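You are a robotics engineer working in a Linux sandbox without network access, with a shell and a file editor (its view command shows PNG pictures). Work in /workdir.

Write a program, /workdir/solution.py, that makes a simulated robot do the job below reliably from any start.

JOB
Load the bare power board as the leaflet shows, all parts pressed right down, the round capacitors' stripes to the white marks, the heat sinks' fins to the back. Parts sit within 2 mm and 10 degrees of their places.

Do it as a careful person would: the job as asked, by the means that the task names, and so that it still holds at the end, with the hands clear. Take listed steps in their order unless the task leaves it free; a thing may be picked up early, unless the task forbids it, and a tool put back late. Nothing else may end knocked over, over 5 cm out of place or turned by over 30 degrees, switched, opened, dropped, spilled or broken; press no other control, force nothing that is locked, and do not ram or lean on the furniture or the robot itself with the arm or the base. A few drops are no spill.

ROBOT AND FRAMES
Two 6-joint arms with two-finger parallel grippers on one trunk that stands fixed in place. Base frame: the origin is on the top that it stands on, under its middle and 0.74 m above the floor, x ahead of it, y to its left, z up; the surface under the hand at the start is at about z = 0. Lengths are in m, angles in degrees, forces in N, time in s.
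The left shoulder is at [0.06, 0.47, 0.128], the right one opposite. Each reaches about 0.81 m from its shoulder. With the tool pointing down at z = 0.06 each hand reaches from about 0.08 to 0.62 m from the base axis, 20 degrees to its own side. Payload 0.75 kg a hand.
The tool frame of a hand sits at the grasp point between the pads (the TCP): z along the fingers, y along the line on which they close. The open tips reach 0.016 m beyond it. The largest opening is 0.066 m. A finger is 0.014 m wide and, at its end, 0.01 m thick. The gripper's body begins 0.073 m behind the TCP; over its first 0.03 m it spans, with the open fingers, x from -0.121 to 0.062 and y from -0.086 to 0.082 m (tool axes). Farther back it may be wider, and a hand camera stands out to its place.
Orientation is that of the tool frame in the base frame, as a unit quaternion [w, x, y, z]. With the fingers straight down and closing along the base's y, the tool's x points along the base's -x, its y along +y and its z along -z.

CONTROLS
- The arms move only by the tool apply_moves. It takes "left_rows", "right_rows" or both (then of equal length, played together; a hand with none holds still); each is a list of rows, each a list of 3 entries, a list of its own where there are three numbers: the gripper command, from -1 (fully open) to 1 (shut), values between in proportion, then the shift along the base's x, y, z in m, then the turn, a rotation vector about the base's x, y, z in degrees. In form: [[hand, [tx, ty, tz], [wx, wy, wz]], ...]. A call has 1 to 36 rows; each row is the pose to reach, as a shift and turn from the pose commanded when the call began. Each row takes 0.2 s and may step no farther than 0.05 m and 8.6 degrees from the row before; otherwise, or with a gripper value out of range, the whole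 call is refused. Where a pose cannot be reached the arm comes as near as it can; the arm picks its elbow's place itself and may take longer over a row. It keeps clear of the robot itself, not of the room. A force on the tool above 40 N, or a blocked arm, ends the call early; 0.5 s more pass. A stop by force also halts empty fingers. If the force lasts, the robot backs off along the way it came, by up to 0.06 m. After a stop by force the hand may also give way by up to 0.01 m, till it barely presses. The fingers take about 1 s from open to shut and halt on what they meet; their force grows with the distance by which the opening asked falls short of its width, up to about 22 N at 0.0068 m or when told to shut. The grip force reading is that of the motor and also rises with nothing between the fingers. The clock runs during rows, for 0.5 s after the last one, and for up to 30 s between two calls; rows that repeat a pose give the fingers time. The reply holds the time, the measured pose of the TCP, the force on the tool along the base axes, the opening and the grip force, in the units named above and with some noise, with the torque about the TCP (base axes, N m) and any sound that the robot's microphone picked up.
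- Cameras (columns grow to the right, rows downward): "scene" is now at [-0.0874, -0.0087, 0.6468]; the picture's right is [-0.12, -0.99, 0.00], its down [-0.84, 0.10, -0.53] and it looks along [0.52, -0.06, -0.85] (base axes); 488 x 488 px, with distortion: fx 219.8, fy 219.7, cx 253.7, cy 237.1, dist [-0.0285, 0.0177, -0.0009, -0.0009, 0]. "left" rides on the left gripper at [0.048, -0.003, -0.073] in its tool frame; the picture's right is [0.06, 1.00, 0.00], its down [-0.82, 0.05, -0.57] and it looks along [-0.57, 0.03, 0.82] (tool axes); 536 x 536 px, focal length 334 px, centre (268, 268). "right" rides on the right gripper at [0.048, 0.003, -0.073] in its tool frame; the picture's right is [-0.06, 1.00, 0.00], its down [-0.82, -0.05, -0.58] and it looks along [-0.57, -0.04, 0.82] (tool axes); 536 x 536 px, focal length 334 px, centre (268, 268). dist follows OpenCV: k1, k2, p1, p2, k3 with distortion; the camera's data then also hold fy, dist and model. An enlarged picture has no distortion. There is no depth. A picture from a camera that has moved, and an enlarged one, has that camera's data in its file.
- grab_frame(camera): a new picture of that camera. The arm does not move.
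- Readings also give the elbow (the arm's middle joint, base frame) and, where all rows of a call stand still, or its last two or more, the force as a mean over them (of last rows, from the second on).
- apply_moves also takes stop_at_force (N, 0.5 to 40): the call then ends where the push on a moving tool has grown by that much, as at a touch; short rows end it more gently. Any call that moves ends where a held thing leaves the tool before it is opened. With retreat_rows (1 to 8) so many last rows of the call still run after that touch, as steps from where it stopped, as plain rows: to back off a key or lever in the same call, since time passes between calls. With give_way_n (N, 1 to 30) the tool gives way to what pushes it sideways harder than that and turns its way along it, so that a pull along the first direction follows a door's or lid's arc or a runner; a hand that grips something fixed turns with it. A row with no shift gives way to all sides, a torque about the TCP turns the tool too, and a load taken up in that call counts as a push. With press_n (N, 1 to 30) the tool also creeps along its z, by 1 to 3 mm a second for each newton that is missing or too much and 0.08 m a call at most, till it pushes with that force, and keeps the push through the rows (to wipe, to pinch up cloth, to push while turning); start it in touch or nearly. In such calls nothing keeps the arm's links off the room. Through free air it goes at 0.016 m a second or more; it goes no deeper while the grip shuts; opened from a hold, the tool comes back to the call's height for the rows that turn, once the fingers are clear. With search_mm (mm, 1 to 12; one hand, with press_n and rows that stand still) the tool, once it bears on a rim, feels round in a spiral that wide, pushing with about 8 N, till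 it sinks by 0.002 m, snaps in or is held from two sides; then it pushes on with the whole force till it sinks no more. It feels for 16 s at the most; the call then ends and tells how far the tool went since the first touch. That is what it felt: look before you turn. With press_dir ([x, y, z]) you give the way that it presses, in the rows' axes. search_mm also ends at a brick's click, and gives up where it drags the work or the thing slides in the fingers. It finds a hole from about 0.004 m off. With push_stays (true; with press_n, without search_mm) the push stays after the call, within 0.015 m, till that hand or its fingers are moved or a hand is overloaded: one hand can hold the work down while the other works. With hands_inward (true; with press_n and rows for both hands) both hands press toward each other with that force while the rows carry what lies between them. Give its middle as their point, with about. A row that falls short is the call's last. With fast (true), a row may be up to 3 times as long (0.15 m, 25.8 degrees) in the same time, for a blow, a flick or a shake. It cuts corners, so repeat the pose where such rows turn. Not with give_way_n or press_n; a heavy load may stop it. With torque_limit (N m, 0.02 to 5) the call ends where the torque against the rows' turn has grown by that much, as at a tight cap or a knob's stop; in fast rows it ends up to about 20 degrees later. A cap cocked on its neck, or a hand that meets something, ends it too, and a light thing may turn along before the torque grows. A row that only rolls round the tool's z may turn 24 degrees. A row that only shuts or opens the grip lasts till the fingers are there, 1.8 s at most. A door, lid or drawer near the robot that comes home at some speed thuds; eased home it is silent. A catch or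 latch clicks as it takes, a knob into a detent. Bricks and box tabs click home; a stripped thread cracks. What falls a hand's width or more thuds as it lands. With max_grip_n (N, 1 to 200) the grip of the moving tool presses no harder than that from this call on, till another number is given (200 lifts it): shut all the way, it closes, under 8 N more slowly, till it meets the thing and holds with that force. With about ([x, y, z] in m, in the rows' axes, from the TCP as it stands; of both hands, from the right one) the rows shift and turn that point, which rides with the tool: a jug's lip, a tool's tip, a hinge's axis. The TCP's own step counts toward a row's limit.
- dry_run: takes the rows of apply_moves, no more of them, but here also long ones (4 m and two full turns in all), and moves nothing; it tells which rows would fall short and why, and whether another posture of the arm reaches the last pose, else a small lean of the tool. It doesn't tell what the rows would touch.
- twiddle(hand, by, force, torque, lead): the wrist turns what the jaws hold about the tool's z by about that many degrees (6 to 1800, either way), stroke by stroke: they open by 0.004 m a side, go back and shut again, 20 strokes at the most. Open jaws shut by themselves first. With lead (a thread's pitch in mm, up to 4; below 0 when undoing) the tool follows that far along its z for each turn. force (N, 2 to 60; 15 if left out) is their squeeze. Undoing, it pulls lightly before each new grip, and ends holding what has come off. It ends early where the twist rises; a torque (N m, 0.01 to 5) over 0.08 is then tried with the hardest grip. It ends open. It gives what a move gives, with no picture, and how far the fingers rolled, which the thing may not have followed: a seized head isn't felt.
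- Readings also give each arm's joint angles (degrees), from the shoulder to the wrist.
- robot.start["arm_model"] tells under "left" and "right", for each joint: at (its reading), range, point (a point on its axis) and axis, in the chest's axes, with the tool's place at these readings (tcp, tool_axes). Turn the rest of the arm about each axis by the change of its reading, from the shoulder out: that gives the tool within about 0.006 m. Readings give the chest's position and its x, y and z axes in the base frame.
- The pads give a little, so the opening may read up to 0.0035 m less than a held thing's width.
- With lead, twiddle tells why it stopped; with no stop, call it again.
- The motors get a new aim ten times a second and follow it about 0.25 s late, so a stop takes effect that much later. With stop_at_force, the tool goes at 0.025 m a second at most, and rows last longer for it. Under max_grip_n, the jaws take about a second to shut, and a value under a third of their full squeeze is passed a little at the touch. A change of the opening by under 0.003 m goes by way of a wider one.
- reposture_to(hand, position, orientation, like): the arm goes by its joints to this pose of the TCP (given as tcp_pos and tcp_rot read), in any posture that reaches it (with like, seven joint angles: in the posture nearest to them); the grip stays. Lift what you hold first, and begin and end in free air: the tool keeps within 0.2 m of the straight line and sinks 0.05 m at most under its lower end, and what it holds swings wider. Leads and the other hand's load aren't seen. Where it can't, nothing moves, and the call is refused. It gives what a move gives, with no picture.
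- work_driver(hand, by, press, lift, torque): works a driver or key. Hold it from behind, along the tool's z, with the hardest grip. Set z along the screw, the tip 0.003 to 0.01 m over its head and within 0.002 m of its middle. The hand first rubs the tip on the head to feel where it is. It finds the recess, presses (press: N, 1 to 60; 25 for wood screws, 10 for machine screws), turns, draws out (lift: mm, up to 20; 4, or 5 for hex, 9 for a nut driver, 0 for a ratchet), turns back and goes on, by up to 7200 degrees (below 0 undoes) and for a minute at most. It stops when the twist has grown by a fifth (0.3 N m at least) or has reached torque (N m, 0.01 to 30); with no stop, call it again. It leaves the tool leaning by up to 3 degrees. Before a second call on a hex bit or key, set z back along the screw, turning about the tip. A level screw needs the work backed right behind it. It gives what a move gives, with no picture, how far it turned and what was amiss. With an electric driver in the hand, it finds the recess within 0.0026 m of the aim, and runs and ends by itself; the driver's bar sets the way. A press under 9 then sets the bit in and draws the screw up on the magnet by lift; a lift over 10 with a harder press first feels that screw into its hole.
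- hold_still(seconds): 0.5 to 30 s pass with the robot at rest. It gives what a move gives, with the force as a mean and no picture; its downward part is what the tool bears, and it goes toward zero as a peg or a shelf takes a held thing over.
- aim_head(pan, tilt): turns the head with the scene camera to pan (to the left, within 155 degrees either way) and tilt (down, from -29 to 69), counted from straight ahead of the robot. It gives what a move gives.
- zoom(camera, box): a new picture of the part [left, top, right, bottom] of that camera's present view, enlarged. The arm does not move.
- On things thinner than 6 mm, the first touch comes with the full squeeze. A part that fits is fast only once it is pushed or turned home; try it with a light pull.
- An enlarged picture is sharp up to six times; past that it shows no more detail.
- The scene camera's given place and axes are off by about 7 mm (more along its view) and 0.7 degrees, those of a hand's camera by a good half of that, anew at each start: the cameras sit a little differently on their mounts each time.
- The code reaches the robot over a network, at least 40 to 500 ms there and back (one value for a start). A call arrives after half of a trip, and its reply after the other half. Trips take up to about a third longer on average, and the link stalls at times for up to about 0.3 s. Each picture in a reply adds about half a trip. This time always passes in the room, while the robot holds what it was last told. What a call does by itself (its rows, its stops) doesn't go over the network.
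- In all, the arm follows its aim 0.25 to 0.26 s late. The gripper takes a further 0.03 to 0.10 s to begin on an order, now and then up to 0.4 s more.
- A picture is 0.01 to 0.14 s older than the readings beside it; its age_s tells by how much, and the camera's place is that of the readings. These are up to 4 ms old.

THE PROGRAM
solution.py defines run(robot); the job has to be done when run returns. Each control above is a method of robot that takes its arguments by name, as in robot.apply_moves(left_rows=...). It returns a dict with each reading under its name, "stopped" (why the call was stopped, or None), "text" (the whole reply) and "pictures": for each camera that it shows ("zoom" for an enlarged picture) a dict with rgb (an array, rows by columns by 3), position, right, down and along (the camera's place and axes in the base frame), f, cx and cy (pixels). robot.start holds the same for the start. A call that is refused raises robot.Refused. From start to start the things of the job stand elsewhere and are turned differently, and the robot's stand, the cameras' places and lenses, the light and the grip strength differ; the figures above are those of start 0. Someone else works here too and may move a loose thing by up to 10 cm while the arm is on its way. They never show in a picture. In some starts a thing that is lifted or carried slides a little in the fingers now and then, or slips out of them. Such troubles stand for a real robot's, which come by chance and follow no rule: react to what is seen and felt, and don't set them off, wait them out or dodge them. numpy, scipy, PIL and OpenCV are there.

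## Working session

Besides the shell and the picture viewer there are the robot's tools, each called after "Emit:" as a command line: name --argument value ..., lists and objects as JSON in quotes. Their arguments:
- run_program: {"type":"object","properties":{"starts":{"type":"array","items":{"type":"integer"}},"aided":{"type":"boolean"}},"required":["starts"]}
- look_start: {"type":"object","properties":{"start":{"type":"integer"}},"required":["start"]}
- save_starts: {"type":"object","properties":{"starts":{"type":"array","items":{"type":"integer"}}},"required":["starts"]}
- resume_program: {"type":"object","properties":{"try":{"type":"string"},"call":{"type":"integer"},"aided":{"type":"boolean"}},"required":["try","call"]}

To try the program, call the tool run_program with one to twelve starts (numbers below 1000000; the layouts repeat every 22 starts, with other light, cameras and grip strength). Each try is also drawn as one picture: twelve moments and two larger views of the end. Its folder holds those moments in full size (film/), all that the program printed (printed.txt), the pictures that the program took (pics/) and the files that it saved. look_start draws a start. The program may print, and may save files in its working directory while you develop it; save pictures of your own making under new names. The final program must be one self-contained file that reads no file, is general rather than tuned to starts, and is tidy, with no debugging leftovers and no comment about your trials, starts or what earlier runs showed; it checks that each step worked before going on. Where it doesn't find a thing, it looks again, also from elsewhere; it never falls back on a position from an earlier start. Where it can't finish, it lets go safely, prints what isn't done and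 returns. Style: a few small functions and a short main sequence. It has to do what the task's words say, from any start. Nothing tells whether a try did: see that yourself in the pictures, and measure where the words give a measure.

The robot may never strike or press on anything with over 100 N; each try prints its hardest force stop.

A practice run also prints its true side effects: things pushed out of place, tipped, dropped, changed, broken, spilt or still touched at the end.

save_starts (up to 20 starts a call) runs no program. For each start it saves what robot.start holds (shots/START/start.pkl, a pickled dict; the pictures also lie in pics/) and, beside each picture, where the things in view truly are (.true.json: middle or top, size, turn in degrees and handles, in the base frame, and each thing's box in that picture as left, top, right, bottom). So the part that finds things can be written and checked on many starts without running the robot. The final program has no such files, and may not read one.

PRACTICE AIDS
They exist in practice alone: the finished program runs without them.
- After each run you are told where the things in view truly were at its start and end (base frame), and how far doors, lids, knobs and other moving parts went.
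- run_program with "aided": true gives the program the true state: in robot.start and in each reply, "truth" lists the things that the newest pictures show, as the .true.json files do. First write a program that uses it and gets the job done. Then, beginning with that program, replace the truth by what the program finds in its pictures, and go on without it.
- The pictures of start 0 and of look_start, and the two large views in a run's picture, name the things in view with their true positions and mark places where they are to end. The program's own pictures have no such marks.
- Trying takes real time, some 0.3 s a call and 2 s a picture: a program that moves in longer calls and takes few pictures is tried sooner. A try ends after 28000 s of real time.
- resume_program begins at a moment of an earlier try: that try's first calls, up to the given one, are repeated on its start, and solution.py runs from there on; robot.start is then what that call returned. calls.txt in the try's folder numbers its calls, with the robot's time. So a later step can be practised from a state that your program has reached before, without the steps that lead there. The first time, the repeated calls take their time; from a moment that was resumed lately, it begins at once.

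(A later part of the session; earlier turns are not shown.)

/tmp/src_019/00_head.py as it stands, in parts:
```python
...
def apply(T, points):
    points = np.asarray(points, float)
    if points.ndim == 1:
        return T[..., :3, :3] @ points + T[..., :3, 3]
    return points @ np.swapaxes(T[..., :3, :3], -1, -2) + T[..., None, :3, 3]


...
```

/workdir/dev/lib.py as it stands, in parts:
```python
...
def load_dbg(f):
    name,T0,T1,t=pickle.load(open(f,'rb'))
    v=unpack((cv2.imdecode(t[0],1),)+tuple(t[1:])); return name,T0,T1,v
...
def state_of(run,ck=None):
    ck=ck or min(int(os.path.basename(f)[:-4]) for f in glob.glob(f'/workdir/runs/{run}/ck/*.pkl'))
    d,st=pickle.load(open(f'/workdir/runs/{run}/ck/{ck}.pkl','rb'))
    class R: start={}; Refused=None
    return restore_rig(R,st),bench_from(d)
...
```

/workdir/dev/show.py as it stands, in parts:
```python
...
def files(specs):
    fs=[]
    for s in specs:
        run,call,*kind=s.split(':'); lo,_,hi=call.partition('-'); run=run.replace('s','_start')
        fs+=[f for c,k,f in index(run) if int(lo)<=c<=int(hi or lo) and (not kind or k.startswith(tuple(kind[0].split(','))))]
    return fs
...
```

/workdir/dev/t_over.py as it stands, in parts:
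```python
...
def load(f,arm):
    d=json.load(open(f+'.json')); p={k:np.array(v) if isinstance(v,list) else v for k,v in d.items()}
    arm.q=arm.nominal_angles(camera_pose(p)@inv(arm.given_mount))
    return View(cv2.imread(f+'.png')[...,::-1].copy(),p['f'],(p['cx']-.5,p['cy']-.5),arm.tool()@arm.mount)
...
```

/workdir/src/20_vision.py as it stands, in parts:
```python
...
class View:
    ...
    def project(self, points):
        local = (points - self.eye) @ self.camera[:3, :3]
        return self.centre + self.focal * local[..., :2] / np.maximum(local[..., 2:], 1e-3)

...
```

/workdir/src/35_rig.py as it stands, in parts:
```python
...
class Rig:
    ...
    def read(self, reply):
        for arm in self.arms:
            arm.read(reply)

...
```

View /workdir/start0/pics/000_scene.png

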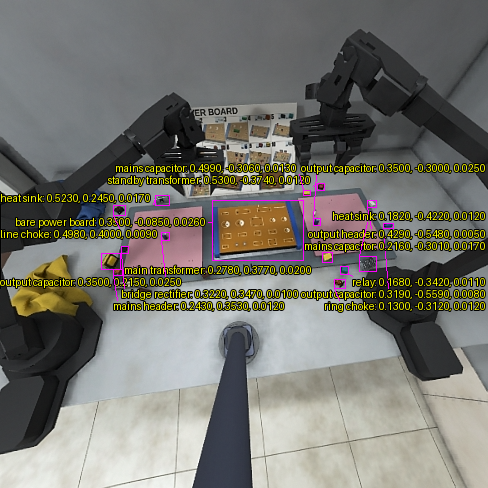

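```bash
cd /workdir; python3 - <<'E'
import re
for s in (5,16,4):
    L=open(f'runs/025_start{s}/log.txt').read().split('\n')
    k=[i for i,l in enumerate(L) if l.startswith('RESULT bridge rectifier')][0]
    j=max(i for i,l in enumerate(L[:k]) if l.startswith('RESULT'))
    print('-----',s)
    for l in L[j:k+1][:48]: print(l[:210])
E
```

```text
----- 5
RESULT mains header False 948 299
448 949 checkpoint ==== filled 3 loose 23 cpu 477 rss 224 wall 17:50
450 952 first bridge rectifier 54 0.86 at (502.8 353.0 9.3) moved (-0.5 -0.6 -0.9) (-105.2 -143.0 2.9)
452 959 examine bridge rectifier 90 0.76 at (502.8 353.3 10.5) moved (-0.0 0.2 1.1) (1.0 -1.5 0.4)
     truth (504.0 346.0 10.0) minus belief (1.2 -7.3 -0.5)  yaw 143.0 tilt 90
452 959 pick bridge rectifier 8.79 left (0.0 1.0 0.0) (1.0 -0.0 0.0) (-0.0 -1.0 0.0) (-0.0 5.0 9.5)
454 964 again bridge rectifier 56 0.84 at (503.2 353.2 10.5) moved (0.4 -0.0 0.1) (-0.2 0.1 -0.1)
     truth (504.0 346.0 10.0) minus belief (0.8 -7.2 -0.5)  yaw 143.0 tilt 90
460 970 reached (-4.5 -2.1 -6.5) (2.9 0.3 11.8)
the fingers did not get round the bridge rectifier; trying again
460 970 checkpoint ==== filled 3 loose 23 cpu 483 rss 224 wall 17:50
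463 973 first bridge rectifier 61 0.88 at (503.0 354.3 8.8) moved (-0.2 1.0 -1.7) (105.5 145.7 -2.0)
465 979 examine bridge rectifier 87 0.75 at (502.7 353.2 11.0) moved (-0.3 -1.1 2.2) (105.0 145.2 -6.8)
     truth (504.0 346.0 10.0) minus belief (1.3 -7.2 -1.0)  yaw 143.0 tilt 90
465 979 pick bridge rectifier 9.43 left (0.0 1.0 -0.1) (1.0 -0.0 0.0) (-0.0 -1.0 0.0) (-0.0 5.0 9.5)
467 986 again bridge rectifier 56 0.84 at (502.8 353.1 11.0) moved (0.2 -0.1 -0.0) (-0.4 0.2 -0.0)
     truth (504.0 346.0 10.0) minus belief (1.2 -7.1 -1.0)  yaw 143.0 tilt 90
471 990 reached (-1.6 -2.0 -4.7) (2.3 0.4 9.5)
the fingers did not get round the bridge rectifier; trying again
471 990 checkpoint ==== filled 3 loose 23 cpu 488 rss 224 wall 17:50
474 993 first bridge rectifier 62 0.89 at (503.3 354.2 8.8) moved (0.5 1.2 -2.2) (-105.2 -145.2 7.3)
476 1000 examine bridge rectifier 90 0.77 at (503.0 353.2 10.8) moved (-0.3 -1.0 2.0) (104.9 144.4 -6.6)
     truth (504.0 346.0 10.0) minus belief (1.0 -7.2 -0.8)  yaw 143.0 tilt 90
476 1000 pick bridge rectifier 9.12 left (-0.0 1.0 -0.0) (1.0 -0.0 0.0) (-0.0 -1.0 0.0) (-0.0 5.0 9.5)
478 1007 again bridge rectifier 58 0.86 at (503.1 353.2 10.8) moved (0.1 -0.0 0.0) (-0.3 0.2 -0.0)
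     truth (504.0 346.0 10.0) minus belief (0.9 -7.2 -0.8)  yaw 143.0 tilt 90
482 1012 reached (-0.4 -1.5 -4.3) (0.3 0.7 8.0)
the fingers did not get round the bridge rectifier; trying again
482 1012 checkpoint ==== filled 3 loose 23 cpu 494 rss 224 wall 17:51
485 1015 first bridge rectifier 62 0.89 at (503.2 353.5 9.4) moved (0.1 0.3 -1.4) (-0.1 -0.5 -0.3)
487 1022 examine bridge rectifier 87 0.77 at (502.9 353.3 10.6) moved (-0.4 -0.2 1.2) (0.4 0.6 0.1)
     truth (504.0 346.0 10.0) minus belief (1.1 -7.3 -0.6)  yaw 143.0 tilt 90
487 1022 pick bridge rectifier 10.60 left (-0.0 1.0 -0.1) (1.0 -0.0 0.0) (-0.0 -1.0 0.0) (-0.0 5.0 9.5)
489 1030 again bridge rectifier 59 0.86 at (503.1 353.1 10.6) moved (0.2 -0.2 -0.0) (-0.3 0.2 0.2)
     truth (504.0 346.0 10.0) minus belief (0.9 -7.1 -0.6)  yaw 143.0 tilt 90
493 1035 reached (-0.6 -0.8 -4.3) (-5.5 3.5 7.3)
the fingers did not get round the bridge rectifier; trying again
493 1035 checkpoint ==== filled 3 loose 23 cpu 499 rss 224 wall 17:51
496 1038 first bridge rectifier 62 0.89 at (503.2 353.5 9.7) moved (0.1 0.3 -1.0) (-0.0 -0.7 -0.2)
498 1045 examine bridge rectifier 87 0.76 at (502.9 353.3 10.5) moved (-0.3 -0.2 0.9) (1.9 1.2 0.1)
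     truth (504.0 346.0 10.0) minus belief (1.1 -7.3 -0.5)  yaw 143.0 tilt 90
498 1045 pick bridge rectifier 11.91 left (0.0 1.0 -0.0) (1.0 -0.0 0.0) (-0.0 -1.0 0.0) (-0.0 5.0 9.5)
500 1054 again bridge rectifier 58 0.85 at (503.2 353.3 10.6) moved (0.2 0.1 0.0) (-0.3 0.1 0.2)
     truth (504.0 346.0 10.0) minus belief (0.8 -7.3 -0.6)  yaw 143.0 tilt 90
504 1058 reached (-1.3 -0.6 -4.9) (-1.4 0.8 10.4)
the fingers did not get round the bridge rectifier; trying again
RESULT bridge rectifier False 1058 109
----- 16
RESULT mains header True 939 240
422 939 checkpoint ==== filled 3 loose 21 cpu 479 rss 230 wall 17:48
424 942 first bridge rectifier 48 0.80 at (190.1 303.4 4.0) moved (-0.5 0.6 -3.9) (-107.4 -136.0 -43.0)
426 946 examine bridge rectifier 81 0.72 at (191.8 303.3 8.1) moved (1.7 -0.1 4.1) (-106.8 -137.1 -44.8)
     truth (185.0 303.0 9.0) minus belief (-6.8 -0.3 0.9)  yaw -43.0 tilt 103
426 946 room bridge rectifier (197.4 310.5 10.6)(-60.8 -118.8 100.6)
428 951 again bridge rectifier 36 0.69 at (192.3 303.4 8.2) moved (0.5 0.1 0.0) (-0.1 -0.1 -0.1)
     truth (185.0 303.0 9.0) minus belief (-7.3 -0.4 0.8)  yaw -43.0 tilt 103
432 956 reached (-0.7 -1.3 -6.3) (2.1 2.6 34.4)
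the fingers did not get round the bridge rectifier; trying again
432 956 checkpoint ==== filled 3 loose 21 cpu 485 rss 230 wall 17:49
435 960 first bridge rectifier 50 0.81 at (192.1 303.2 2.3) moved (-0.2 -0.2 -5.9) (-104.5 -132.9 -45.7)
437 968 examine bridge rectifier 63 0.66 at (191.7 303.4 8.5) moved (-0.4 0.2 6.2) (-2.5 -3.4 -0.6)
     truth (185.0 303.0 9.0) minus belief (-6.7 -0.4 0.5)  yaw -43.0 tilt 103
437 968 room bridge rectifier (197.4 310.6 11.1)(94.3 -48.1 -15.4)
439 977 again bridge rectifier 35 0.68 at (192.3 303.5 8.6) moved (0.6 0.1 0.0) (-0.1 -0.1 0.2)
     truth (185.0 303.0 9.0) minus belief (-7.3 -0.5 0.4)  yaw -43.0 tilt 103
444 983 reached (-0.3 -1.8 -5.8) (0.7 2.5 37.5)
the fingers did not get round the bridge rectifier; trying again
444 983 checkpoint ==== filled 3 loose 21 cpu 490 rss 230 wall 17:49
447 986 first bridge rectifier 51 0.82 at (192.2 303.3 2.1) moved (-0.1 -0.1 -6.5) (2.0 3.1 0.2)
449 994 examine bridge rectifier 60 0.66 at (191.5 303.7 8.6) moved (-0.7 0.3 6.5) (-1.1 -2.4 -1.2)
     truth (185.0 303.0 9.0) minus belief (-6.5 -0.7 0.4)  yaw -43.0 tilt 103
449 994 room bridge rectifier (197.2 310.8 11.1)(94.6 -48.4 -16.8)
451 1004 again bridge rectifier 34 0.68 at (192.1 303.6 8.6) moved (0.6 -0.1 0.0) (-0.2 -0.1 0.7)
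     truth (185.0 303.0 9.0) minus belief (-7.1 -0.6 0.4)  yaw -43.0 tilt 103
457 1011 reached (-0.8 -1.8 -5.7) (0.9 2.3 34.3)
the fingers did not get round the bridge rectifier; trying again
457 1011 checkpoint ==== filled 3 loose 21 cpu 495 rss 230 wall 17:50
460 1014 first bridge rectifier 51 0.81 at (192.1 303.3 2.5) moved (0.1 -0.2 -6.1) (2.2 3.1 0.8)
462 1022 examine bridge rectifier 59 0.66 at (191.4 303.7 8.4) moved (-0.8 0.4 5.9) (105.5 131.8 46.6)
     truth (185.0 303.0 9.0) minus belief (-6.4 -0.7 0.6)  yaw -43.0 tilt 103
462 1022 room bridge rectifier (197.1 310.8 10.9)(-61.4 -118.2 99.6)
464 1032 again bridge rectifier 33 0.67 at (192.2 303.3 8.5) moved (0.8 -0.3 0.0) (-0.1 -0.1 0.6)
     truth (185.0 303.0 9.0) minus belief (-7.2 -0.3 0.5)  yaw -43.0 tilt 103
468 1036 reached (-1.2 -1.0 -6.1) (2.6 2.8 31.5)
the fingers did not get round the bridge rectifier; trying again
468 1036 checkpoint ==== filled 3 loose 21 cpu 501 rss 230 wall 17:50
471 1040 first bridge rectifier 51 0.82 at (192.3 303.4 2.6) moved (0.1 0.1 -5.9) (2.4 3.3 0.6)
473 1048 examine bridge rectifier 60 0.65 at (191.7 303.7 9.1) moved (-0.6 0.3 6.6) (105.7 132.5 46.0)
     truth (185.0 303.0 8.0) minus belief (-6.7 -0.7 -1.1)  yaw -43.0 tilt 103
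473 1048 room bridge rectifier (197.4 310.9 11.6)(93.8 -48.8 -15.5)
475 1058 again bridge rectifier 29 0.64 at (192.3 303.8 9.2) moved (0.7 0.0 0.0) (0.0 -0.1 0.3)
     truth (185.0 303.0 8.0) minus belief (-7.3 -0.8 -1.2)  yaw -43.0 tilt 103
479 1063 reached (-0.6 0.3 -5.3) (2.8 3.0 26.9)
the fingers did not get round the bridge rectifier; trying again
RESULT bridge rectifier False 1063 124
----- 4
RESULT mains header True 1030 118
379 1030 checkpoint ==== filled 4 loose 16 cpu 426 rss 229 wall 17:48
381 1034 first bridge rectifier 53 0.85 at (375.9 599.2 1.6) moved (3.7 6.3 -5.8) (-19.8 -10.5 -100.6)
383 1040 examine bridge rectifier 61 0.70 at (375.0 597.9 4.3) moved (-0.8 -1.4 2.8) (170.9 47.7 -3.1)
     truth (382.0 598.0 3.0) minus belief (7.0 0.1 -1.3)  yaw 105.0 tilt 90
383 1040 room bridge rectifier (384.2 600.5 4.0)(-62.6 -77.7 85.1)
385 1047 again bridge rectifier 51 0.82 at (375.1 597.9 4.3) moved (0.1 0.1 0.0) (0.1 -0.1 -0.4)
     truth (382.0 598.0 3.0) minus belief (6.9 0.1 -1.3)  yaw 105.0 tilt 90
391 1056 reached (-4.9 0.8 -0.6) (-4.5 -0.7 2.3)
the fingers did not get round the bridge rectifier; trying again
391 1056 checkpoint ==== filled 4 loose 16 cpu 432 rss 229 wall 17:49
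394 1061 first bridge rectifier 56 0.86 at (375.0 598.2 3.1) moved (-0.1 0.2 -1.2) (173.1 47.8 -3.2)
396 1067 examine bridge rectifier 91 0.80 at (374.9 597.9 4.3) moved (-0.1 -0.3 1.2) (-0.1 -0.7 0.0)
     truth (382.0 598.0 3.0) minus belief (7.1 0.1 -1.3)  yaw 105.0 tilt 90
396 1067 room bridge rectifier (384.1 600.4 4.5)(73.6 -61.1 -54.3)
398 1076 again bridge rectifier 38 0.78 at (375.5 597.6 4.5) moved (0.6 -0.3 0.2) (0.1 0.0 0.2)
     truth (382.0 598.0 3.0) minus belief (6.5 0.4 -1.5)  yaw 105.0 tilt 90
400 1080 reached (0.4 -0.4 -0.6) (-0.7 0.2 7.3)
401 1082 pinch bridge rectifier 20.90 22.00 (-0.4 -1.1 0.5)(-0.0 0.2 0.1)
403 1084 inspect bridge rectifier 33 0.84 at (-5.2 -0.1 16.3) moved (-0.9 -0.1 0.8) (-1.8 2.5 0.5)
409 1100 first bridge rectifier 36 0.79 at (212.8 36.4 11.5) moved (-0.6 2.0 0.5) (126.8 -127.2 -11.1)
411 1108 examine bridge rectifier 65 0.72 at (213.0 35.7 9.9) moved (0.3 -0.7 -1.6) (-127.8 125.2 17.9)
     truth (220.0 34.0 10.0) minus belief (7.0 -1.7 0.1)  yaw 45.0 tilt 90
411 1108 pick bridge rectifier 9.48 right (-0.0 1.0 0.1) (1.0 -0.0 0.0) (-0.0 -1.0 0.0) (-0.0 5.0 9.5)
413 1117 again bridge rectifier -3 0.63 at (213.0 35.6 9.9) moved (-0.0 -0.1 -0.0) (-0.0 -0.0 -0.3)
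     truth (220.0 34.0 10.0) minus belief (7.0 -1.6 0.1)  yaw 45.0 tilt 90
the bridge rectifier has moved; trying again
413 1117 checkpoint ==== filled 4 loose 16 cpu 445 rss 229 wall 17:50
416 1130 first bridge rectifier 45 0.84 at (213.5 33.8 6.9) moved (0.4 -1.9 -3.0) (-2.3 -1.0 -0.8)
418 1137 examine bridge rectifier 79 0.78 at (212.7 35.7 10.0) moved (-0.8 2.0 3.1) (-126.1 125.7 -3.3)
     truth (220.0 34.0 10.0) minus belief (7.3 -1.7 0.0)  yaw 45.0 tilt 90
418 1137 pick bridge rectifier 11.92 right (0.0 -1.0 -0.1) (-1.0 0.0 0.0) (0.0 1.0 0.0) (0.0 -5.0 9.5)
421 1153 again bridge rectifier 24 0.84 at (212.6 35.8 10.0) moved (-0.1 0.0 0.0) (-0.1 -0.0 -0.1)
     truth (220.0 34.0 10.0) minus belief (7.4 -1.8 0.0)  yaw 45.0 tilt 90
424 1159 reached (0.0 0.3 -0.6) (0.1 1.4 4.0)
425 1161 pinch bridge rectifier 21.10 22.00 (0.6 -1.3 0.5)(-0.1 0.1 0.3)
427 1163 inspect bridge rectifier 7 0.79 at (1.1 0.1 15.3) moved (0.6 0.1 -0.2) (-0.6 -1.8 -0.1)
the bridge rectifier is not seen between the fingers; trying again
427 1163 checkpoint ==== filled 4 loose 15 cpu 456 rss 229 wall 17:51
434 1180 first bridge rectifier 10 0.71 at (434.6 -127.1 20.2) moved (-0.7 -3.3 0.9) (-1.0 -179.2 1.3)
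436 1186 examine bridge rectifier 53 0.73 at (433.9 -124.8 17.3) moved (-0.6 2.3 -2.9) (1.4 179.4 -7.5)
     truth (439.0 -127.0 18.0) minus belief (5.1 -2.2 0.7)  yaw -1.0 tilt 90
436 1186 pick bridge rectifier 13.44 right (-0.0 -1.0 -0.1) (1.0 -0.0 0.0) (0.0 1.0 -0.0) (-0.0 -5.0 5.5)
438 1195 again bridge rectifier -0 0.66 at (433.4 -125.9 17.7) moved (-0.6 -1.1 0.4) (0.2 -0.1 -0.1)
     truth (439.0 -127.0 18.0) minus belief (5.6 -1.1 0.3)  yaw -1.0 tilt 90
the bridge rectifier has moved; trying again
438 1195 checkpoint ==== filled 4 loose 16 cpu 463 rss 229 wall 17:51
440 1198 first bridge rectifier 7 0.78 at (434.0 -124.5 20.5) moved (0.1 0.3 3.2) (-3.3 -177.0 -11.2)
```

```bash
cd /workdir/dev; cat t12.py; cat t11.py; grep -h furniture ../runs/025_start*/log.txt; python3 - <<'E'
import json,glob
names=set()
for f in glob.glob('/workdir/shots/*/pics/*.true.json'):
    d=json.load(open(f)); d=d if isinstance(d,list) else d.get('things',d)
    for t in d: names.add(t['name'])
print(names)
E
```

```text
from show import *
out=[]
for spec in sys.argv[1:]:
    run,call=spec.split(':'); run=run.replace('s','_start'); call=int(call); L=open(f'/workdir/runs/{run}/log.txt').read().split('\n')
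    pk_=[l for l in L if re.match(r'\d+ \d+ pick ',l) and int(l.split()[0])<=call][-1]; print(pk_)
    v3=[np.array(x.split(),float) for x in re.findall(r'\(([-\d. ]+)\)',pk_)]; y,z,pad=unit(v3[1]),unit(v3[2]),v3[3]; y=unit(y-z*(y@z)); H=pose(np.stack([cross(y,z),y,z],1),pad-z*PAD[2])
    ck=max(int(os.path.basename(f)[:-4]) for f in glob.glob(f'/workdir/runs/{run}/ck/*.pkl') if int(os.path.basename(f)[:-4])<=call); rig,b=state_of(run,ck)
    name,T0,T1,v=load_dbg(files([spec+':again'])[0][:-4]+'.pkl'); sh=SHAPES[name]; G=T1@H; c=apply(inv(H),sh.corners); span=2*abs(c[:,1]).max()
    print('  tool z',G[:3,2],'y',G[:3,1],'span',span,'part z',apply(T1,sh.corners)[:,2].min().round(1),apply(T1,sh.corners)[:,2].max().round(1),'hover',hovering(Part(name,T1),b.furniture))
    im=v.rgb[...,::-1].copy()
    for side in(-1,1):
        for slack,col in((2,(0,255,0)),(5,(0,255,255))):
            pts=apply(G,finger_corners(FINGER_END[:1],side,span+2*slack)); cv2.polylines(im,[v.project(pts[[0,1,3,2]]).astype(np.int32)],True,col,1)
        print('   tip z',pts[:,2].round(1),'mat x',(pts[:,0]-b.mat[0,3]).round(1))
    for x in(-160,160):
        for z,col in((7,(0,0,255)),(0,(255,0,0))):
            for p in v.project(apply(b.mat,[(x,y,z) for y in range(-450,450,2)])):
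                if abs(p).max()<2000: cv2.circle(im,tuple(p.astype(int)),1,col,-1)
    out.append(cv2.resize(im,(500,500)))
out+=[out[0]*0]*(-len(out)%3); cv2.imwrite('/tmp/m.png',np.vstack([np.hstack(out[i:i+3]) for i in range(0,len(out),3)]))
from lib import *
out=[]
for run in ('025_start16','025_start5','025_start4'):
    rig,b=state_of(run); V=frames_of(run,rig,2,60); m=b.mat[:2,3]
    xs,ys=np.meshgrid(np.arange(200,-200,-.75),np.arange(500,-500,-.75),indexing='ij'); P=np.stack([xs+m[0],ys+m[1],xs*0+7],-1)
    best=np.full(xs.shape,-1.); im=np.zeros(xs.shape+(3,),np.uint8)
    for v in V[15:]:
        px=v.project(P); ok=((px>3)&(px<532)).all(-1)&(px[...,1]<300); d=P-v.eye; w=ok*(-d[...,2]/norm(d,axis=-1))**3/norm(d,axis=-1)
        s=sample(v.rgb,px); k=(w>best)&ok; im[k]=s[k]; best[k]=w[k]
    im=im[...,::-1].copy(); f=lambda x,y:(int((500-y)/.75),int((200-x)/.75))
    for y in range(-450,451,30):
        for x in (-160,160): cv2.circle(im,f(x,y),1,(0,0,255),-1)
    for x in range(-160,161,20):
        for y in (-450,450): cv2.circle(im,f(x,y),1,(0,0,255),-1)
    for x in range(-125,126,25):
        for y in (-420,-180,180,420): cv2.circle(im,f(x,y),1,(0,255,0),-1)
    out.append(im)
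cv2.imwrite('/tmp/m.png',np.vstack(out))
40 86 furniture (303.0 66.8) 11
41 87 furniture (358.6 16.0) 1
40 80 furniture (351.0 16.9) -1
41 86 furniture (354.0 12.8) -1
40 102 furniture (345.6 115.7) -2
41 85 furniture (350.2 19.1) 1
40 91 furniture (341.0 16.2) 19
{'standby transformer', 'mains header', 'fuse cover', 'heat sink', 'output header', 'relay', 'bare power board', 'ring choke', 'ceramic fuse', 'mains capacitor', 'reservoir capacitor', 'main transformer', 'bridge rectifier', 'output capacitor', 'line choke'}
```

```bash
cd /workdir/dev; cat > t13.py <<'E'
from show import *
out=[]
for spec in sys.argv[1:]:
    run,call,kind=spec.split(':'); run=run.replace('s','_start'); call=int(call)
    ck=max(int(os.path.basename(f)[:-4]) for f in glob.glob(f'/workdir/runs/{run}/ck/*.pkl') if int(os.path.basename(f)[:-4])<=call); rig,b=state_of(run,ck)
    for f in files([spec])[:1]:
        name,T0,T1,v=load_dbg(f[:-4]+'.pkl'); im=v.rgb[...,::-1].copy()
        im=np.clip((im/255.)**0.7*255,0,255).astype(np.uint8)
        def line(pts,col):
            for p in v.project(apply(b.mat,pts)):
                if abs(p).max()<2000: cv2.circle(im,tuple(p.astype(int)),1,col,-1)
        for x in(-160,160):
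            for z,col in((7,(0,0,255)),(0,(255,0,0))): line([(x,y,z) for y in range(-450,450,2)],col)
        for x in(-125,125):
            for z,col in((15,(0,255,0)),(7,(0,255,255))): line([(x,y,z) for y in [*range(-420,-180,2),*range(180,420,2)]],col)
        out.append(cv2.resize(im,(500,500)))
out+=[out[0]*0]*(-len(out)%3); cv2.imwrite('/tmp/m.png',np.vstack([np.hstack(out[i:i+3]) for i in range(0,len(out),3)]))
E
python3 t13.py 025s5:450:first 025s5:452:examine 025s5:454:again 025s16:424:first 025s16:426:examine 025s16:428:again
```

```text
(no output)
```

View /tmp/m.png

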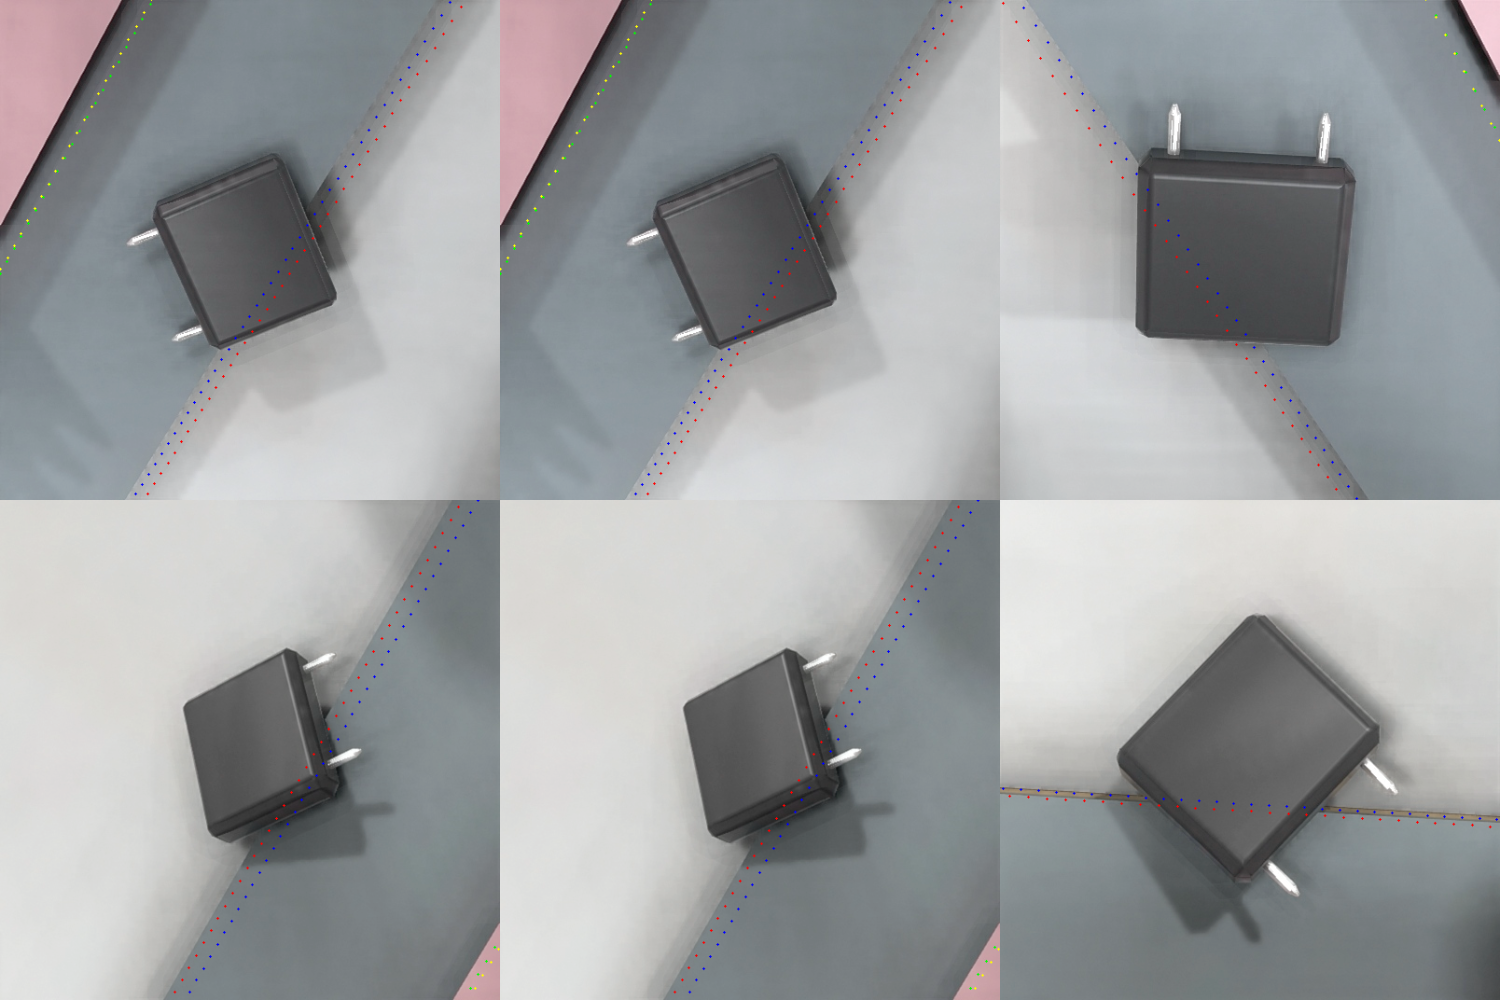

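```bash
cd /workdir; cat > dev/sect.py <<'E'
import sys,re
run,name=sys.argv[1].replace('s','_start'),sys.argv[2]; nth=int(sys.argv[3]) if len(sys.argv)>3 else 0
L=open(f'/workdir/runs/{run}/log.txt').read().split('\n')
ks=[i for i,l in enumerate(L) if re.match(f'RESULT {name} (True|False)',l)]; k=ks[nth]
j=max([i for i,l in enumerate(L[:k]) if l.startswith('RESULT')] or [min(i for i,l in enumerate(L) if 'checkpoint' in l)])
for l in L[j:k+1]:
    if not re.match(r'\s+truth|\d+ \d+ (first|spot|overview|print)',l): print(re.sub(r' cpu.*','',l)[:190])
E
python3 dev/sect.py 025s17 fuse; python3 dev/sect.py 025s17 "fuse cover"
```

```text
143 415 checkpoint ==== filled 0 loose 25
147 426 examine fuse 49 0.63 at (280.7 221.4 18.4) moved (0.5 0.8 1.0) (4.2 -7.0 177.9)
147 426 pick fuse 5.22 left (-0.1 1.0 -0.0) (0.0 -0.0 -1.0) (0.0 -1.0 0.0) (-0.0 4.3 0.0)
149 431 again fuse 34 0.73 at (280.3 221.2 18.3) moved (-0.4 -0.2 -0.1) (-0.1 0.1 0.4)
153 435 reached (0.0 -0.8 -0.5) (-1.1 1.0 2.1)
154 436 pinch fuse 5.00 6.30 (0.2 0.8 -0.3)(-0.0 0.2 0.0)
156 438 inspect fuse 29 0.69 at (1.7 -0.0 9.4) moved (1.4 -0.0 -4.5) (0.1 4.5 -0.5)
the fuse cannot be passed on; trying again
156 438 checkpoint ==== filled 0 loose 24
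164 456 examine fuse 55 0.67 at (290.8 258.8 18.7) moved (0.6 1.1 -1.9) (10.7 7.2 -0.9)
164 456 pick fuse 5.61 left (-0.0 1.0 0.0) (0.0 0.0 1.0) (0.0 -1.0 0.0) (0.0 4.2 -0.0)
166 464 again fuse 31 0.70 at (291.5 258.9 18.5) moved (0.7 0.1 -0.2) (0.1 -0.0 0.0)
170 468 reached (-0.4 0.6 0.4) (1.4 -1.5 4.8)
171 469 pinch fuse 5.00 6.30 (0.4 0.1 -1.2)(0.1 0.0 0.3)
173 471 inspect fuse 25 0.75 at (-0.3 0.0 12.5) moved (-0.7 0.0 -0.6) (-0.0 3.4 -0.3)
176 474 inspect fuse 33 0.78 at (1.7 0.1 8.9) moved (2.0 0.0 -3.6) (-0.0 4.1 -0.0)
the fuse lies badly in the fingers; trying again
176 474 checkpoint ==== filled 0 loose 24
the fuse cannot be passed on; trying again
176 474 checkpoint ==== filled 0 loose 24
184 495 examine fuse 48 0.63 at (442.3 255.0 18.6) moved (1.8 -1.5 -2.9) (-13.5 2.2 0.7)
184 495 pick fuse 8.11 left (0.0 1.0 -0.0) (0.0 0.0 1.0) (0.1 -1.0 0.0) (-0.5 3.9 -0.0)
186 501 again fuse 34 0.73 at (442.9 254.9 18.7) moved (0.6 -0.1 0.1) (0.0 0.0 -0.5)
192 506 reached (-1.1 -0.5 -0.8) (4.5 -2.9 1.8)
193 508 pinch fuse 5.10 6.30 (1.1 1.2 0.0)(0.0 0.2 -0.2)
195 509 inspect fuse 29 0.81 at (0.8 0.0 13.7) moved (-0.3 0.0 -0.3) (0.0 3.8 -0.3)
198 512 inspect fuse 28 0.80 at (1.0 0.0 13.2) moved (0.2 -0.0 -0.5) (0.0 0.0 -0.1)
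200 515 above (-0.4 0.4 6.9)(-0.1 0.3 -0.1) off 0.6 7.0 F (-0.4 0.4 2.7) w 5.1
201 516 down (0.5 -0.2 4.7)(-0.1 0.0 -0.2) off 0.5 4.7 F (0.5 -0.8 7.3) w 5.1
202 517 pushed (0.3 -0.1 3.2)(-0.0 -0.0 -0.0) off 0.3 3.2 F (3.6 -6.5 4.3) w 5.1
203 518 home (0.6 -0.2 2.5)(0.2 -0.0 0.0) off 0.6 2.5 F (0.6 0.2 9.7) w 5.1
204 518 home (0.4 -0.2 1.9)(0.2 -0.0 0.0) off 0.4 1.9 F (1.1 -0.8 10.3) w 5.1
205 518 inspect fuse 36 0.79 at (3.2 -0.1 9.5) moved (2.2 -0.1 -3.7) (0.1 4.6 0.0)
205 518 seen (-1.6 -0.2 5.5)(0.0 4.6 -0.1) off 1.7 6.5 F (1.1 -0.8 10.3) w 5.1
the fuse lies badly in the fingers; trying again
206 520 checkpoint ==== filled 0 loose 24
the fuse cannot be passed on; trying again
RESULT fuse False 520 105
RESULT fuse False 520 105
210 533 checkpoint ==== filled 0 loose 25
214 541 examine fuse cover 135 0.79 at (243.7 341.1 22.2) moved (0.6 0.1 1.1) (1.3 -3.4 -0.5)
214 541 pick fuse cover 2.47 left (0.0 -0.0 1.0) (-1.0 0.0 0.0) (0.0 0.0 -1.0) (0.0 -0.0 8.5)
216 547 again fuse cover 64 0.77 at (244.1 340.9 22.3) moved (0.4 -0.2 0.1) (-0.1 -0.0 -0.0)
219 551 reached (-0.7 0.4 -0.4) (4.8 -2.5 -1.0)
220 552 pinch fuse cover 0.00 39.00 (1.5 0.2 0.2)(0.1 -0.1 0.0)
the fingers missed the fuse cover; trying again
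220 552 checkpoint ==== filled 0 loose 25
231 569 examine fuse cover 145 0.79 at (278.1 292.3 21.9) moved (-0.0 -0.2 -0.6) (0.6 -0.3 0.0)
231 569 pick fuse cover 2.47 left (0.0 -0.0 1.0) (-1.0 0.0 0.0) (0.0 0.0 -1.0) (0.0 -0.0 8.5)
233 576 again fuse cover 85 0.84 at (278.4 292.3 21.9) moved (0.3 0.0 -0.0) (-0.4 0.0 -0.0)
237 580 reached (-0.9 1.1 -0.5) (5.2 -4.0 -3.0)
238 581 pinch fuse cover 38.50 39.00 (0.5 -1.2 0.4)(0.1 -0.1 0.1)
240 583 inspect fuse cover 77 0.89 at (1.3 0.3 10.1) moved (0.8 0.3 -2.3) (-0.3 -5.5 -0.2)
240 583 pass 10.53 (-0.0 -1.0 0.0) (-0.5 0.0 0.9) (0.3 0.0 5.9)
243 592 inspect fuse cover 90 0.89 at (1.3 0.4 10.1) moved (0.0 0.1 0.0) (-0.0 1.4 -0.1)
244 592 again fuse cover 110 0.84 at (264.8 246.2 164.2) moved (2.2 -0.7 0.6) (0.6 0.1 -5.3)
250 598 reached (-2.9 1.0 -1.6) (-1.8 -12.7 -1.2)
the fingers did not get round the fuse cover; trying again
250 598 checkpoint ==== filled 0 loose 24
the fuse cover cannot be passed on; trying again
251 600 checkpoint ==== filled 0 loose 24
259 617 examine fuse cover 132 0.73 at (382.2 404.9 21.5) moved (0.3 -0.4 -0.7) (1.2 0.7 179.8)
259 617 pick fuse cover 2.86 left (0.0 0.0 1.0) (1.0 -0.0 0.0) (-0.0 -0.0 -1.0) (-0.0 0.0 11.0)
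262 629 again fuse cover 83 0.83 at (381.3 405.0 21.8) moved (-0.8 0.2 0.3) (-0.2 -0.6 0.3)
264 632 reached (-0.4 0.6 -0.5) (1.6 -0.6 3.6)
265 633 pinch fuse cover 38.30 39.00 (-0.0 -1.4 -0.0)(-0.1 -0.1 -0.0)
267 635 inspect fuse cover 68 0.84 at (0.7 0.0 13.9) moved (0.7 0.0 -0.6) (0.5 -3.0 -0.0)
270 640 inspect fuse cover 83 0.89 at (1.7 0.4 12.4) moved (1.0 0.4 -1.5) (0.3 0.2 0.0)
273 644 above (0.3 -0.4 9.8)(0.1 0.1 -0.1) off 0.6 9.8 F (4.8 -9.6 0.3) w 38.3
274 645 down (0.3 -0.6 5.9)(0.2 -0.2 0.0) off 0.7 5.9 F (0.8 -0.9 3.6) w 38.3
275 646 reply None ['heard: snap']
275 646 home (-0.3 -1.0 2.6)(-0.1 0.2 0.0) off 1.1 2.6 F (-5.2 7.0 3.2) w 38.3
276 647 home (-0.2 -1.0 2.3)(-0.1 0.1 -0.0) off 1.1 2.3 F (-1.8 2.3 12.2) w 38.3
277 647 inspect fuse cover 75 0.89 at (1.8 0.5 12.1) moved (0.1 0.1 -0.2) (0.0 -0.3 0.0)
277 647 seen (-0.3 -0.8 2.4)(0.2 0.1 -0.1) off 0.9 2.5 F (-1.8 2.3 12.2) w 38.3
280 650 seated fuse cover 87 0.86 at (281.6 71.0 45.2) moved (-0.2 -0.2 1.2) (0.3 0.7 0.2)
285 654 top press left (0.3 0.4 0.3) (3.2 -5.0 11.3)
286 655 top press left (0.4 0.5 0.2) (1.3 -3.3 16.8)
RESULT fuse cover True 658 124
```

```bash
cd /workdir; python3 dev/sect.py 025s2 fuse; python3 dev/sect.py 025s13 fuse
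```

```text
143 460 checkpoint ==== filled 0 loose 28
147 473 examine fuse 71 0.75 at (505.9 99.3 10.4) moved (1.4 -0.8 -2.7) (-26.7 -13.1 175.3)
147 473 room fuse (505.9 99.3 10.4)(67.6 72.0 72.4)
149 483 again fuse 33 0.73 at (505.4 99.2 10.4) moved (-0.4 -0.1 0.0) (-0.0 -0.0 -0.1)
153 488 reached (0.0 -0.2 -0.6) (2.4 -1.3 3.6)
154 489 pinch fuse 28.90 6.30 (0.2 0.2 -0.3)(-0.0 -0.4 -0.2)
156 491 inspect fuse 35 0.80 at (0.9 0.1 15.6) moved (0.8 0.1 -0.2) (-0.1 -0.3 1.0)
164 512 examine fuse 62 0.70 at (220.2 -28.5 10.3) moved (-0.1 0.0 0.9) (164.6 6.3 42.9)
164 512 pick fuse 5.44 left (-0.0 1.0 -0.0) (0.0 -0.0 -1.0) (0.0 -1.0 0.0) (-0.0 4.3 0.0)
167 524 again fuse 38 0.77 at (220.1 -28.7 10.3) moved (-0.1 -0.1 0.0) (0.0 0.0 0.0)
169 527 reached (-0.2 0.1 -0.8) (0.5 -1.9 2.2)
170 528 pinch fuse 0.00 6.30 (-0.1 -0.1 -0.7)(0.1 0.3 0.1)
the fingers missed the fuse; trying again
170 528 checkpoint ==== filled 0 loose 28
203 593 examine fuse 56 0.66 at (174.3 -77.9 3.7) moved (0.0 -0.2 1.2) (12.3 -172.2 -15.2)
203 593 pick fuse 5.89 left (-0.0 1.0 0.0) (0.0 0.0 1.0) (0.0 -1.0 0.0) (0.0 4.2 -0.0)
205 600 again fuse 34 0.73 at (174.3 -77.7 3.6) moved (-0.0 0.2 -0.1) (0.1 0.0 0.0)
207 603 reached (0.3 -0.1 0.1) (0.0 -2.5 2.2)
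208 605 pinch fuse 5.20 6.30 (-0.1 2.2 -1.1)(-0.0 0.1 -0.1)
210 606 inspect fuse 20 0.66 at (0.2 -0.3 13.5) moved (0.2 -0.3 0.4) (0.0 3.3 -0.2)
213 610 inspect fuse 26 0.78 at (0.4 -0.4 12.8) moved (0.2 -0.1 -0.7) (0.0 -0.8 0.0)
216 614 above (-0.3 -0.1 6.3)(-0.1 0.1 0.0) off 0.3 6.3 F (1.4 -4.1 -2.6) w 5.2
217 615 down (0.4 0.1 4.1)(0.1 -0.1 -0.0) off 0.4 4.1 F (-0.5 -1.2 4.6) w 5.2
218 616 pushed (0.5 0.1 3.2)(0.1 -0.1 -0.0) off 0.5 3.2 F (0.5 -2.6 10.3) w 5.2
219 617 home (0.6 0.1 3.1)(0.1 -0.1 -0.0) off 0.6 3.1 F (1.7 -3.1 11.8) w 5.2
220 618 home (0.6 0.1 3.0)(0.1 -0.2 -0.0) off 0.6 3.0 F (0.1 -0.8 11.5) w 5.2
221 618 inspect fuse 23 0.75 at (0.6 -0.4 12.2) moved (0.2 0.0 -0.6) (-0.1 1.3 -0.2)
221 618 seen (0.9 0.6 3.6)(0.3 1.1 0.1) off 1.0 3.8 F (0.1 -0.8 11.5) w 5.2
224 621 seated fuse 26 0.67 at (285.2 68.2 48.9) moved (0.7 0.0 5.3) (-0.2 -0.0 0.0)
228 628 examine fuse 56 0.69 at (285.3 68.2 47.4) moved (0.1 0.7 -0.5) (95.6 3.1 148.0)
228 628 off seat 0.80 4.68
the fuse has not stayed in its place; trying again
228 628 checkpoint ==== filled 0 loose 29
232 638 examine fuse 48 0.65 at (285.2 67.4 46.7) moved (-0.8 -1.1 -1.2) (3.9 -91.9 5.5)
232 638 room fuse (285.2 67.4 46.7)(67.8 69.8 66.5)
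234 644 again fuse 32 0.73 at (285.1 67.3 46.7) moved (-0.0 -0.1 0.0) (-0.1 0.0 0.6)
236 648 reached (0.1 0.4 -0.3) (0.9 -1.6 2.5)
237 649 pinch fuse 5.30 6.30 (0.0 0.0 -1.0)(0.1 0.3 -0.0)
239 650 inspect fuse 27 0.76 at (0.5 -0.4 10.5) moved (0.4 -0.4 -0.1) (0.1 3.5 -0.1)
248 674 examine fuse 71 0.75 at (221.8 -26.9 10.1) moved (0.0 1.1 -2.1) (123.1 -127.1 7.6)
248 674 pick fuse 8.33 left (-0.0 1.0 -0.0) (0.0 0.0 1.0) (0.0 -1.0 0.0) (0.0 4.2 -0.0)
251 686 again fuse 38 0.77 at (221.8 -27.0 10.1) moved (0.0 -0.1 0.0) (0.0 0.1 0.1)
253 689 reached (-0.0 0.6 -0.1) (0.3 -1.6 7.4)
254 690 pinch fuse 5.00 6.30 (0.3 0.7 -0.6)(0.1 0.0 -0.1)
256 692 inspect fuse 25 0.74 at (0.4 -0.3 12.9) moved (0.1 -0.3 -0.7) (0.0 2.7 -0.2)
259 696 inspect fuse 24 0.75 at (0.7 -0.4 12.3) moved (0.3 -0.1 -0.6) (-0.0 0.8 0.0)
263 701 above (0.6 0.1 7.1)(0.1 -0.2 0.0) off 0.6 7.1 F (2.9 -5.0 -3.6) w 5.0
264 702 down (1.7 -0.3 5.7)(0.2 -0.3 -0.2) off 1.7 5.8 F (-0.4 0.6 10.5) w 5.0
265 703 pushed (1.7 -0.3 5.7)(0.2 -0.3 -0.1) off 1.7 5.8 F (-1.3 1.4 6.1) w 5.0
266 704 pushed (1.6 -0.3 5.7)(0.1 -0.4 -0.1) off 1.6 5.8 F (3.2 -4.1 11.6) w 5.0
267 710 reply stopped in row 2 (left hand): it sank and bears again, or is held from two sides; the commanded pose is now the measured one ['the left tool went since the first touch: [0.0001
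269 712 felt (-1.2 -0.5 0.3)(0.2 -0.6 0.2) off 1.3 0.4 F (2.0 -1.9 0.1) w 5.0
270 712 inspect fuse 22 0.72 at (0.5 -0.4 12.1) moved (-0.2 0.0 -0.2) (-0.1 2.4 -0.0)
270 712 seen (-0.9 0.5 0.5)(0.4 1.9 0.4) off 1.0 0.9 F (2.0 -1.9 0.1) w 5.0
273 715 seated fuse 35 0.76 at (285.1 68.3 42.8) moved (0.2 0.1 -0.7) (0.5 -0.0 0.1)
278 720 top press left (0.3 -0.3 -0.5) (3.5 -6.0 13.3)
279 722 top press left (0.2 -0.3 -0.6) (0.9 -1.9 16.0)
RESULT fuse True 725 264
150 457 checkpoint ==== filled 0 loose 22
154 484 examine fuse 55 0.67 at (434.1 167.2 10.8) moved (-0.6 0.9 2.2) (-133.1 -116.7 -8.1)
154 484 pick fuse 5.58 left (-0.0 1.0 -0.0) (0.0 0.0 1.0) (0.0 -1.0 0.0) (0.0 4.2 -0.0)
156 490 again fuse 30 0.71 at (434.6 167.5 10.6) moved (0.5 0.3 -0.2) (0.0 -0.0 -0.0)
158 493 reached (-0.2 0.0 -0.0) (1.2 -0.4 3.7)
159 494 pinch fuse 4.90 6.30 (0.2 -0.6 -1.0)(0.4 -0.0 0.0)
161 495 inspect fuse 27 0.78 at (0.7 -0.4 13.3) moved (0.6 -0.4 0.0) (0.0 3.6 -0.1)
164 498 inspect fuse 27 0.82 at (0.9 -0.5 12.6) moved (0.2 -0.1 -0.7) (0.0 -0.0 0.0)
167 503 above (0.2 -0.4 7.2)(0.2 0.1 0.0) off 0.5 7.2 F (-2.7 5.7 -0.5) w 5.2
168 504 down (0.5 -0.0 4.2)(0.2 -0.2 -0.0) off 0.5 4.3 F (0.8 -1.6 4.6) w 5.2
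169 504 pushed (0.5 -0.2 3.5)(0.1 -0.1 -0.1) off 0.6 3.6 F (-3.5 6.3 2.8) w 5.2
170 505 pushed (0.6 -0.1 2.7)(0.2 -0.1 -0.1) off 0.6 2.8 F (0.9 -0.7 12.4) w 5.2
171 506 home (0.6 -0.1 2.7)(0.2 -0.1 -0.1) off 0.6 2.8 F (-2.0 2.7 8.4) w 5.2
172 507 home (0.6 -0.1 2.7)(0.2 -0.1 -0.1) off 0.6 2.8 F (0.2 -0.8 10.4) w 5.2
173 507 inspect fuse 22 0.78 at (1.1 -0.5 11.9) moved (0.2 0.0 -0.7) (0.0 0.4 -0.1)
173 507 seen (0.8 -0.1 3.4)(0.2 0.4 0.0) off 0.8 3.4 F (0.2 -0.8 10.4) w 5.2
176 511 seated fuse 27 0.74 at (232.8 121.4 48.5) moved (0.0 -0.1 5.0) (-0.3 0.0 0.0)
180 517 examine fuse 53 0.72 at (232.8 120.7 46.1) moved (0.1 0.6 0.7) (-0.5 171.2 -7.6)
180 517 off seat 0.83 3.53
185 526 top press left (0.2 -1.0 2.1) (1.6 -3.8 15.5)
186 527 top press left (0.1 -1.0 2.1) (-0.4 1.3 12.0)
189 530 seated fuse 20 0.68 at (232.7 121.2 46.7) moved (-0.1 -0.1 3.3) (-0.2 0.1 -1.2)
195 536 top press left (0.5 -0.3 1.4) (-1.0 2.7 16.5)
196 537 top press left (0.5 -0.3 1.4) (-0.5 0.7 18.3)
202 546 examine fuse 56 0.74 at (232.5 120.4 43.9) moved (0.5 -0.1 1.6) (-3.3 8.2 -0.9)
202 546 off seat 1.54 3.28
the fuse does not go right down; trying again
202 546 checkpoint ==== filled 0 loose 22
206 556 examine fuse 57 0.75 at (232.7 119.9 45.0) moved (0.1 0.4 0.4) (0.4 3.3 -0.5)
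206 556 room fuse (232.7 119.9 45.0)(65.1 -72.2 -66.0)
208 563 again fuse 32 0.76 at (232.9 120.4 44.8) moved (0.2 0.6 -0.1) (0.1 0.1 0.8)
210 566 reached (-0.8 0.1 -0.7) (0.7 -0.5 2.9)
211 567 pinch fuse 4.90 6.30 (0.5 -0.3 -0.3)(0.2 -0.2 -0.2)
213 569 inspect fuse 27 0.79 at (1.0 -0.4 11.7) moved (0.5 -0.4 -0.4) (0.0 2.1 -0.1)
221 588 examine fuse 64 0.77 at (171.6 45.6 9.3) moved (0.4 -0.4 -3.0) (-7.5 -3.1 0.3)
221 588 pick fuse 5.45 left (0.0 1.0 -0.0) (0.0 0.0 1.0) (0.0 -1.0 0.0) (0.0 4.2 -0.0)
223 597 again fuse 33 0.77 at (171.8 45.9 9.3) moved (0.2 0.3 -0.0) (-0.0 -0.0 0.0)
225 600 reached (-0.6 0.4 -0.3) (0.5 -1.2 7.8)
226 602 pinch fuse 5.20 6.30 (0.7 0.0 -0.4)(-0.1 -0.1 -0.0)
228 603 inspect fuse 22 0.70 at (0.4 -0.2 12.7) moved (-0.3 -0.2 -1.1) (-0.0 2.9 -0.6)
231 607 inspect fuse 28 0.81 at (0.7 -0.5 12.0) moved (0.2 -0.2 -0.7) (0.0 -0.1 0.5)
234 611 above (0.0 0.2 6.3)(0.0 0.2 -0.3) off 0.3 6.3 F (3.3 -6.6 -1.4) w 5.2
235 612 down (0.0 -0.2 3.8)(0.2 -0.2 0.1) off 0.2 3.8 F (-0.5 1.1 4.9) w 5.2
236 612 pushed (-0.2 0.1 2.9)(0.1 -0.1 0.1) off 0.2 2.9 F (-3.3 7.5 5.4) w 5.2
237 613 home (-0.1 0.1 2.4)(0.0 -0.0 0.1) off 0.2 2.4 F (-0.7 2.7 8.4) w 5.2
238 614 reply None ['heard: snap']
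238 614 home (-0.1 0.1 0.3)(0.0 -0.0 0.1) off 0.2 0.3 F (-0.3 1.8 7.6) w 5.2
239 614 inspect fuse 21 0.76 at (0.7 -0.4 11.6) moved (0.0 0.0 -0.4) (-0.0 0.9 0.0)
239 614 seen (0.3 0.0 0.6)(0.2 0.9 0.1) off 0.3 0.7 F (-0.3 1.8 7.6) w 5.2
242 618 seated fuse 31 0.78 at (232.7 121.4 43.3) moved (0.0 0.0 -0.1) (-0.3 0.0 -0.0)
247 623 top press left (-0.1 -0.5 -1.0) (1.2 -3.8 10.8)
248 624 top press left (0.0 -0.6 -1.5) (2.3 -2.9 12.4)
251 627 seated fuse 28 0.75 at (232.8 121.5 43.4) moved (-0.0 -0.0 -0.5) (0.3 0.0 -0.1)
257 633 top press left (-0.1 1.2 -2.0) (-0.6 2.3 16.7)
258 634 top press left (0.1 1.0 -1.6) (-0.7 1.5 23.3)
264 642 examine fuse 47 0.68 at (232.9 120.9 43.1) moved (-0.0 -0.2 -0.9) (-6.5 18.4 1.5)
264 642 off seat 0.72 -0.47
RESULT fuse True 642 185
```

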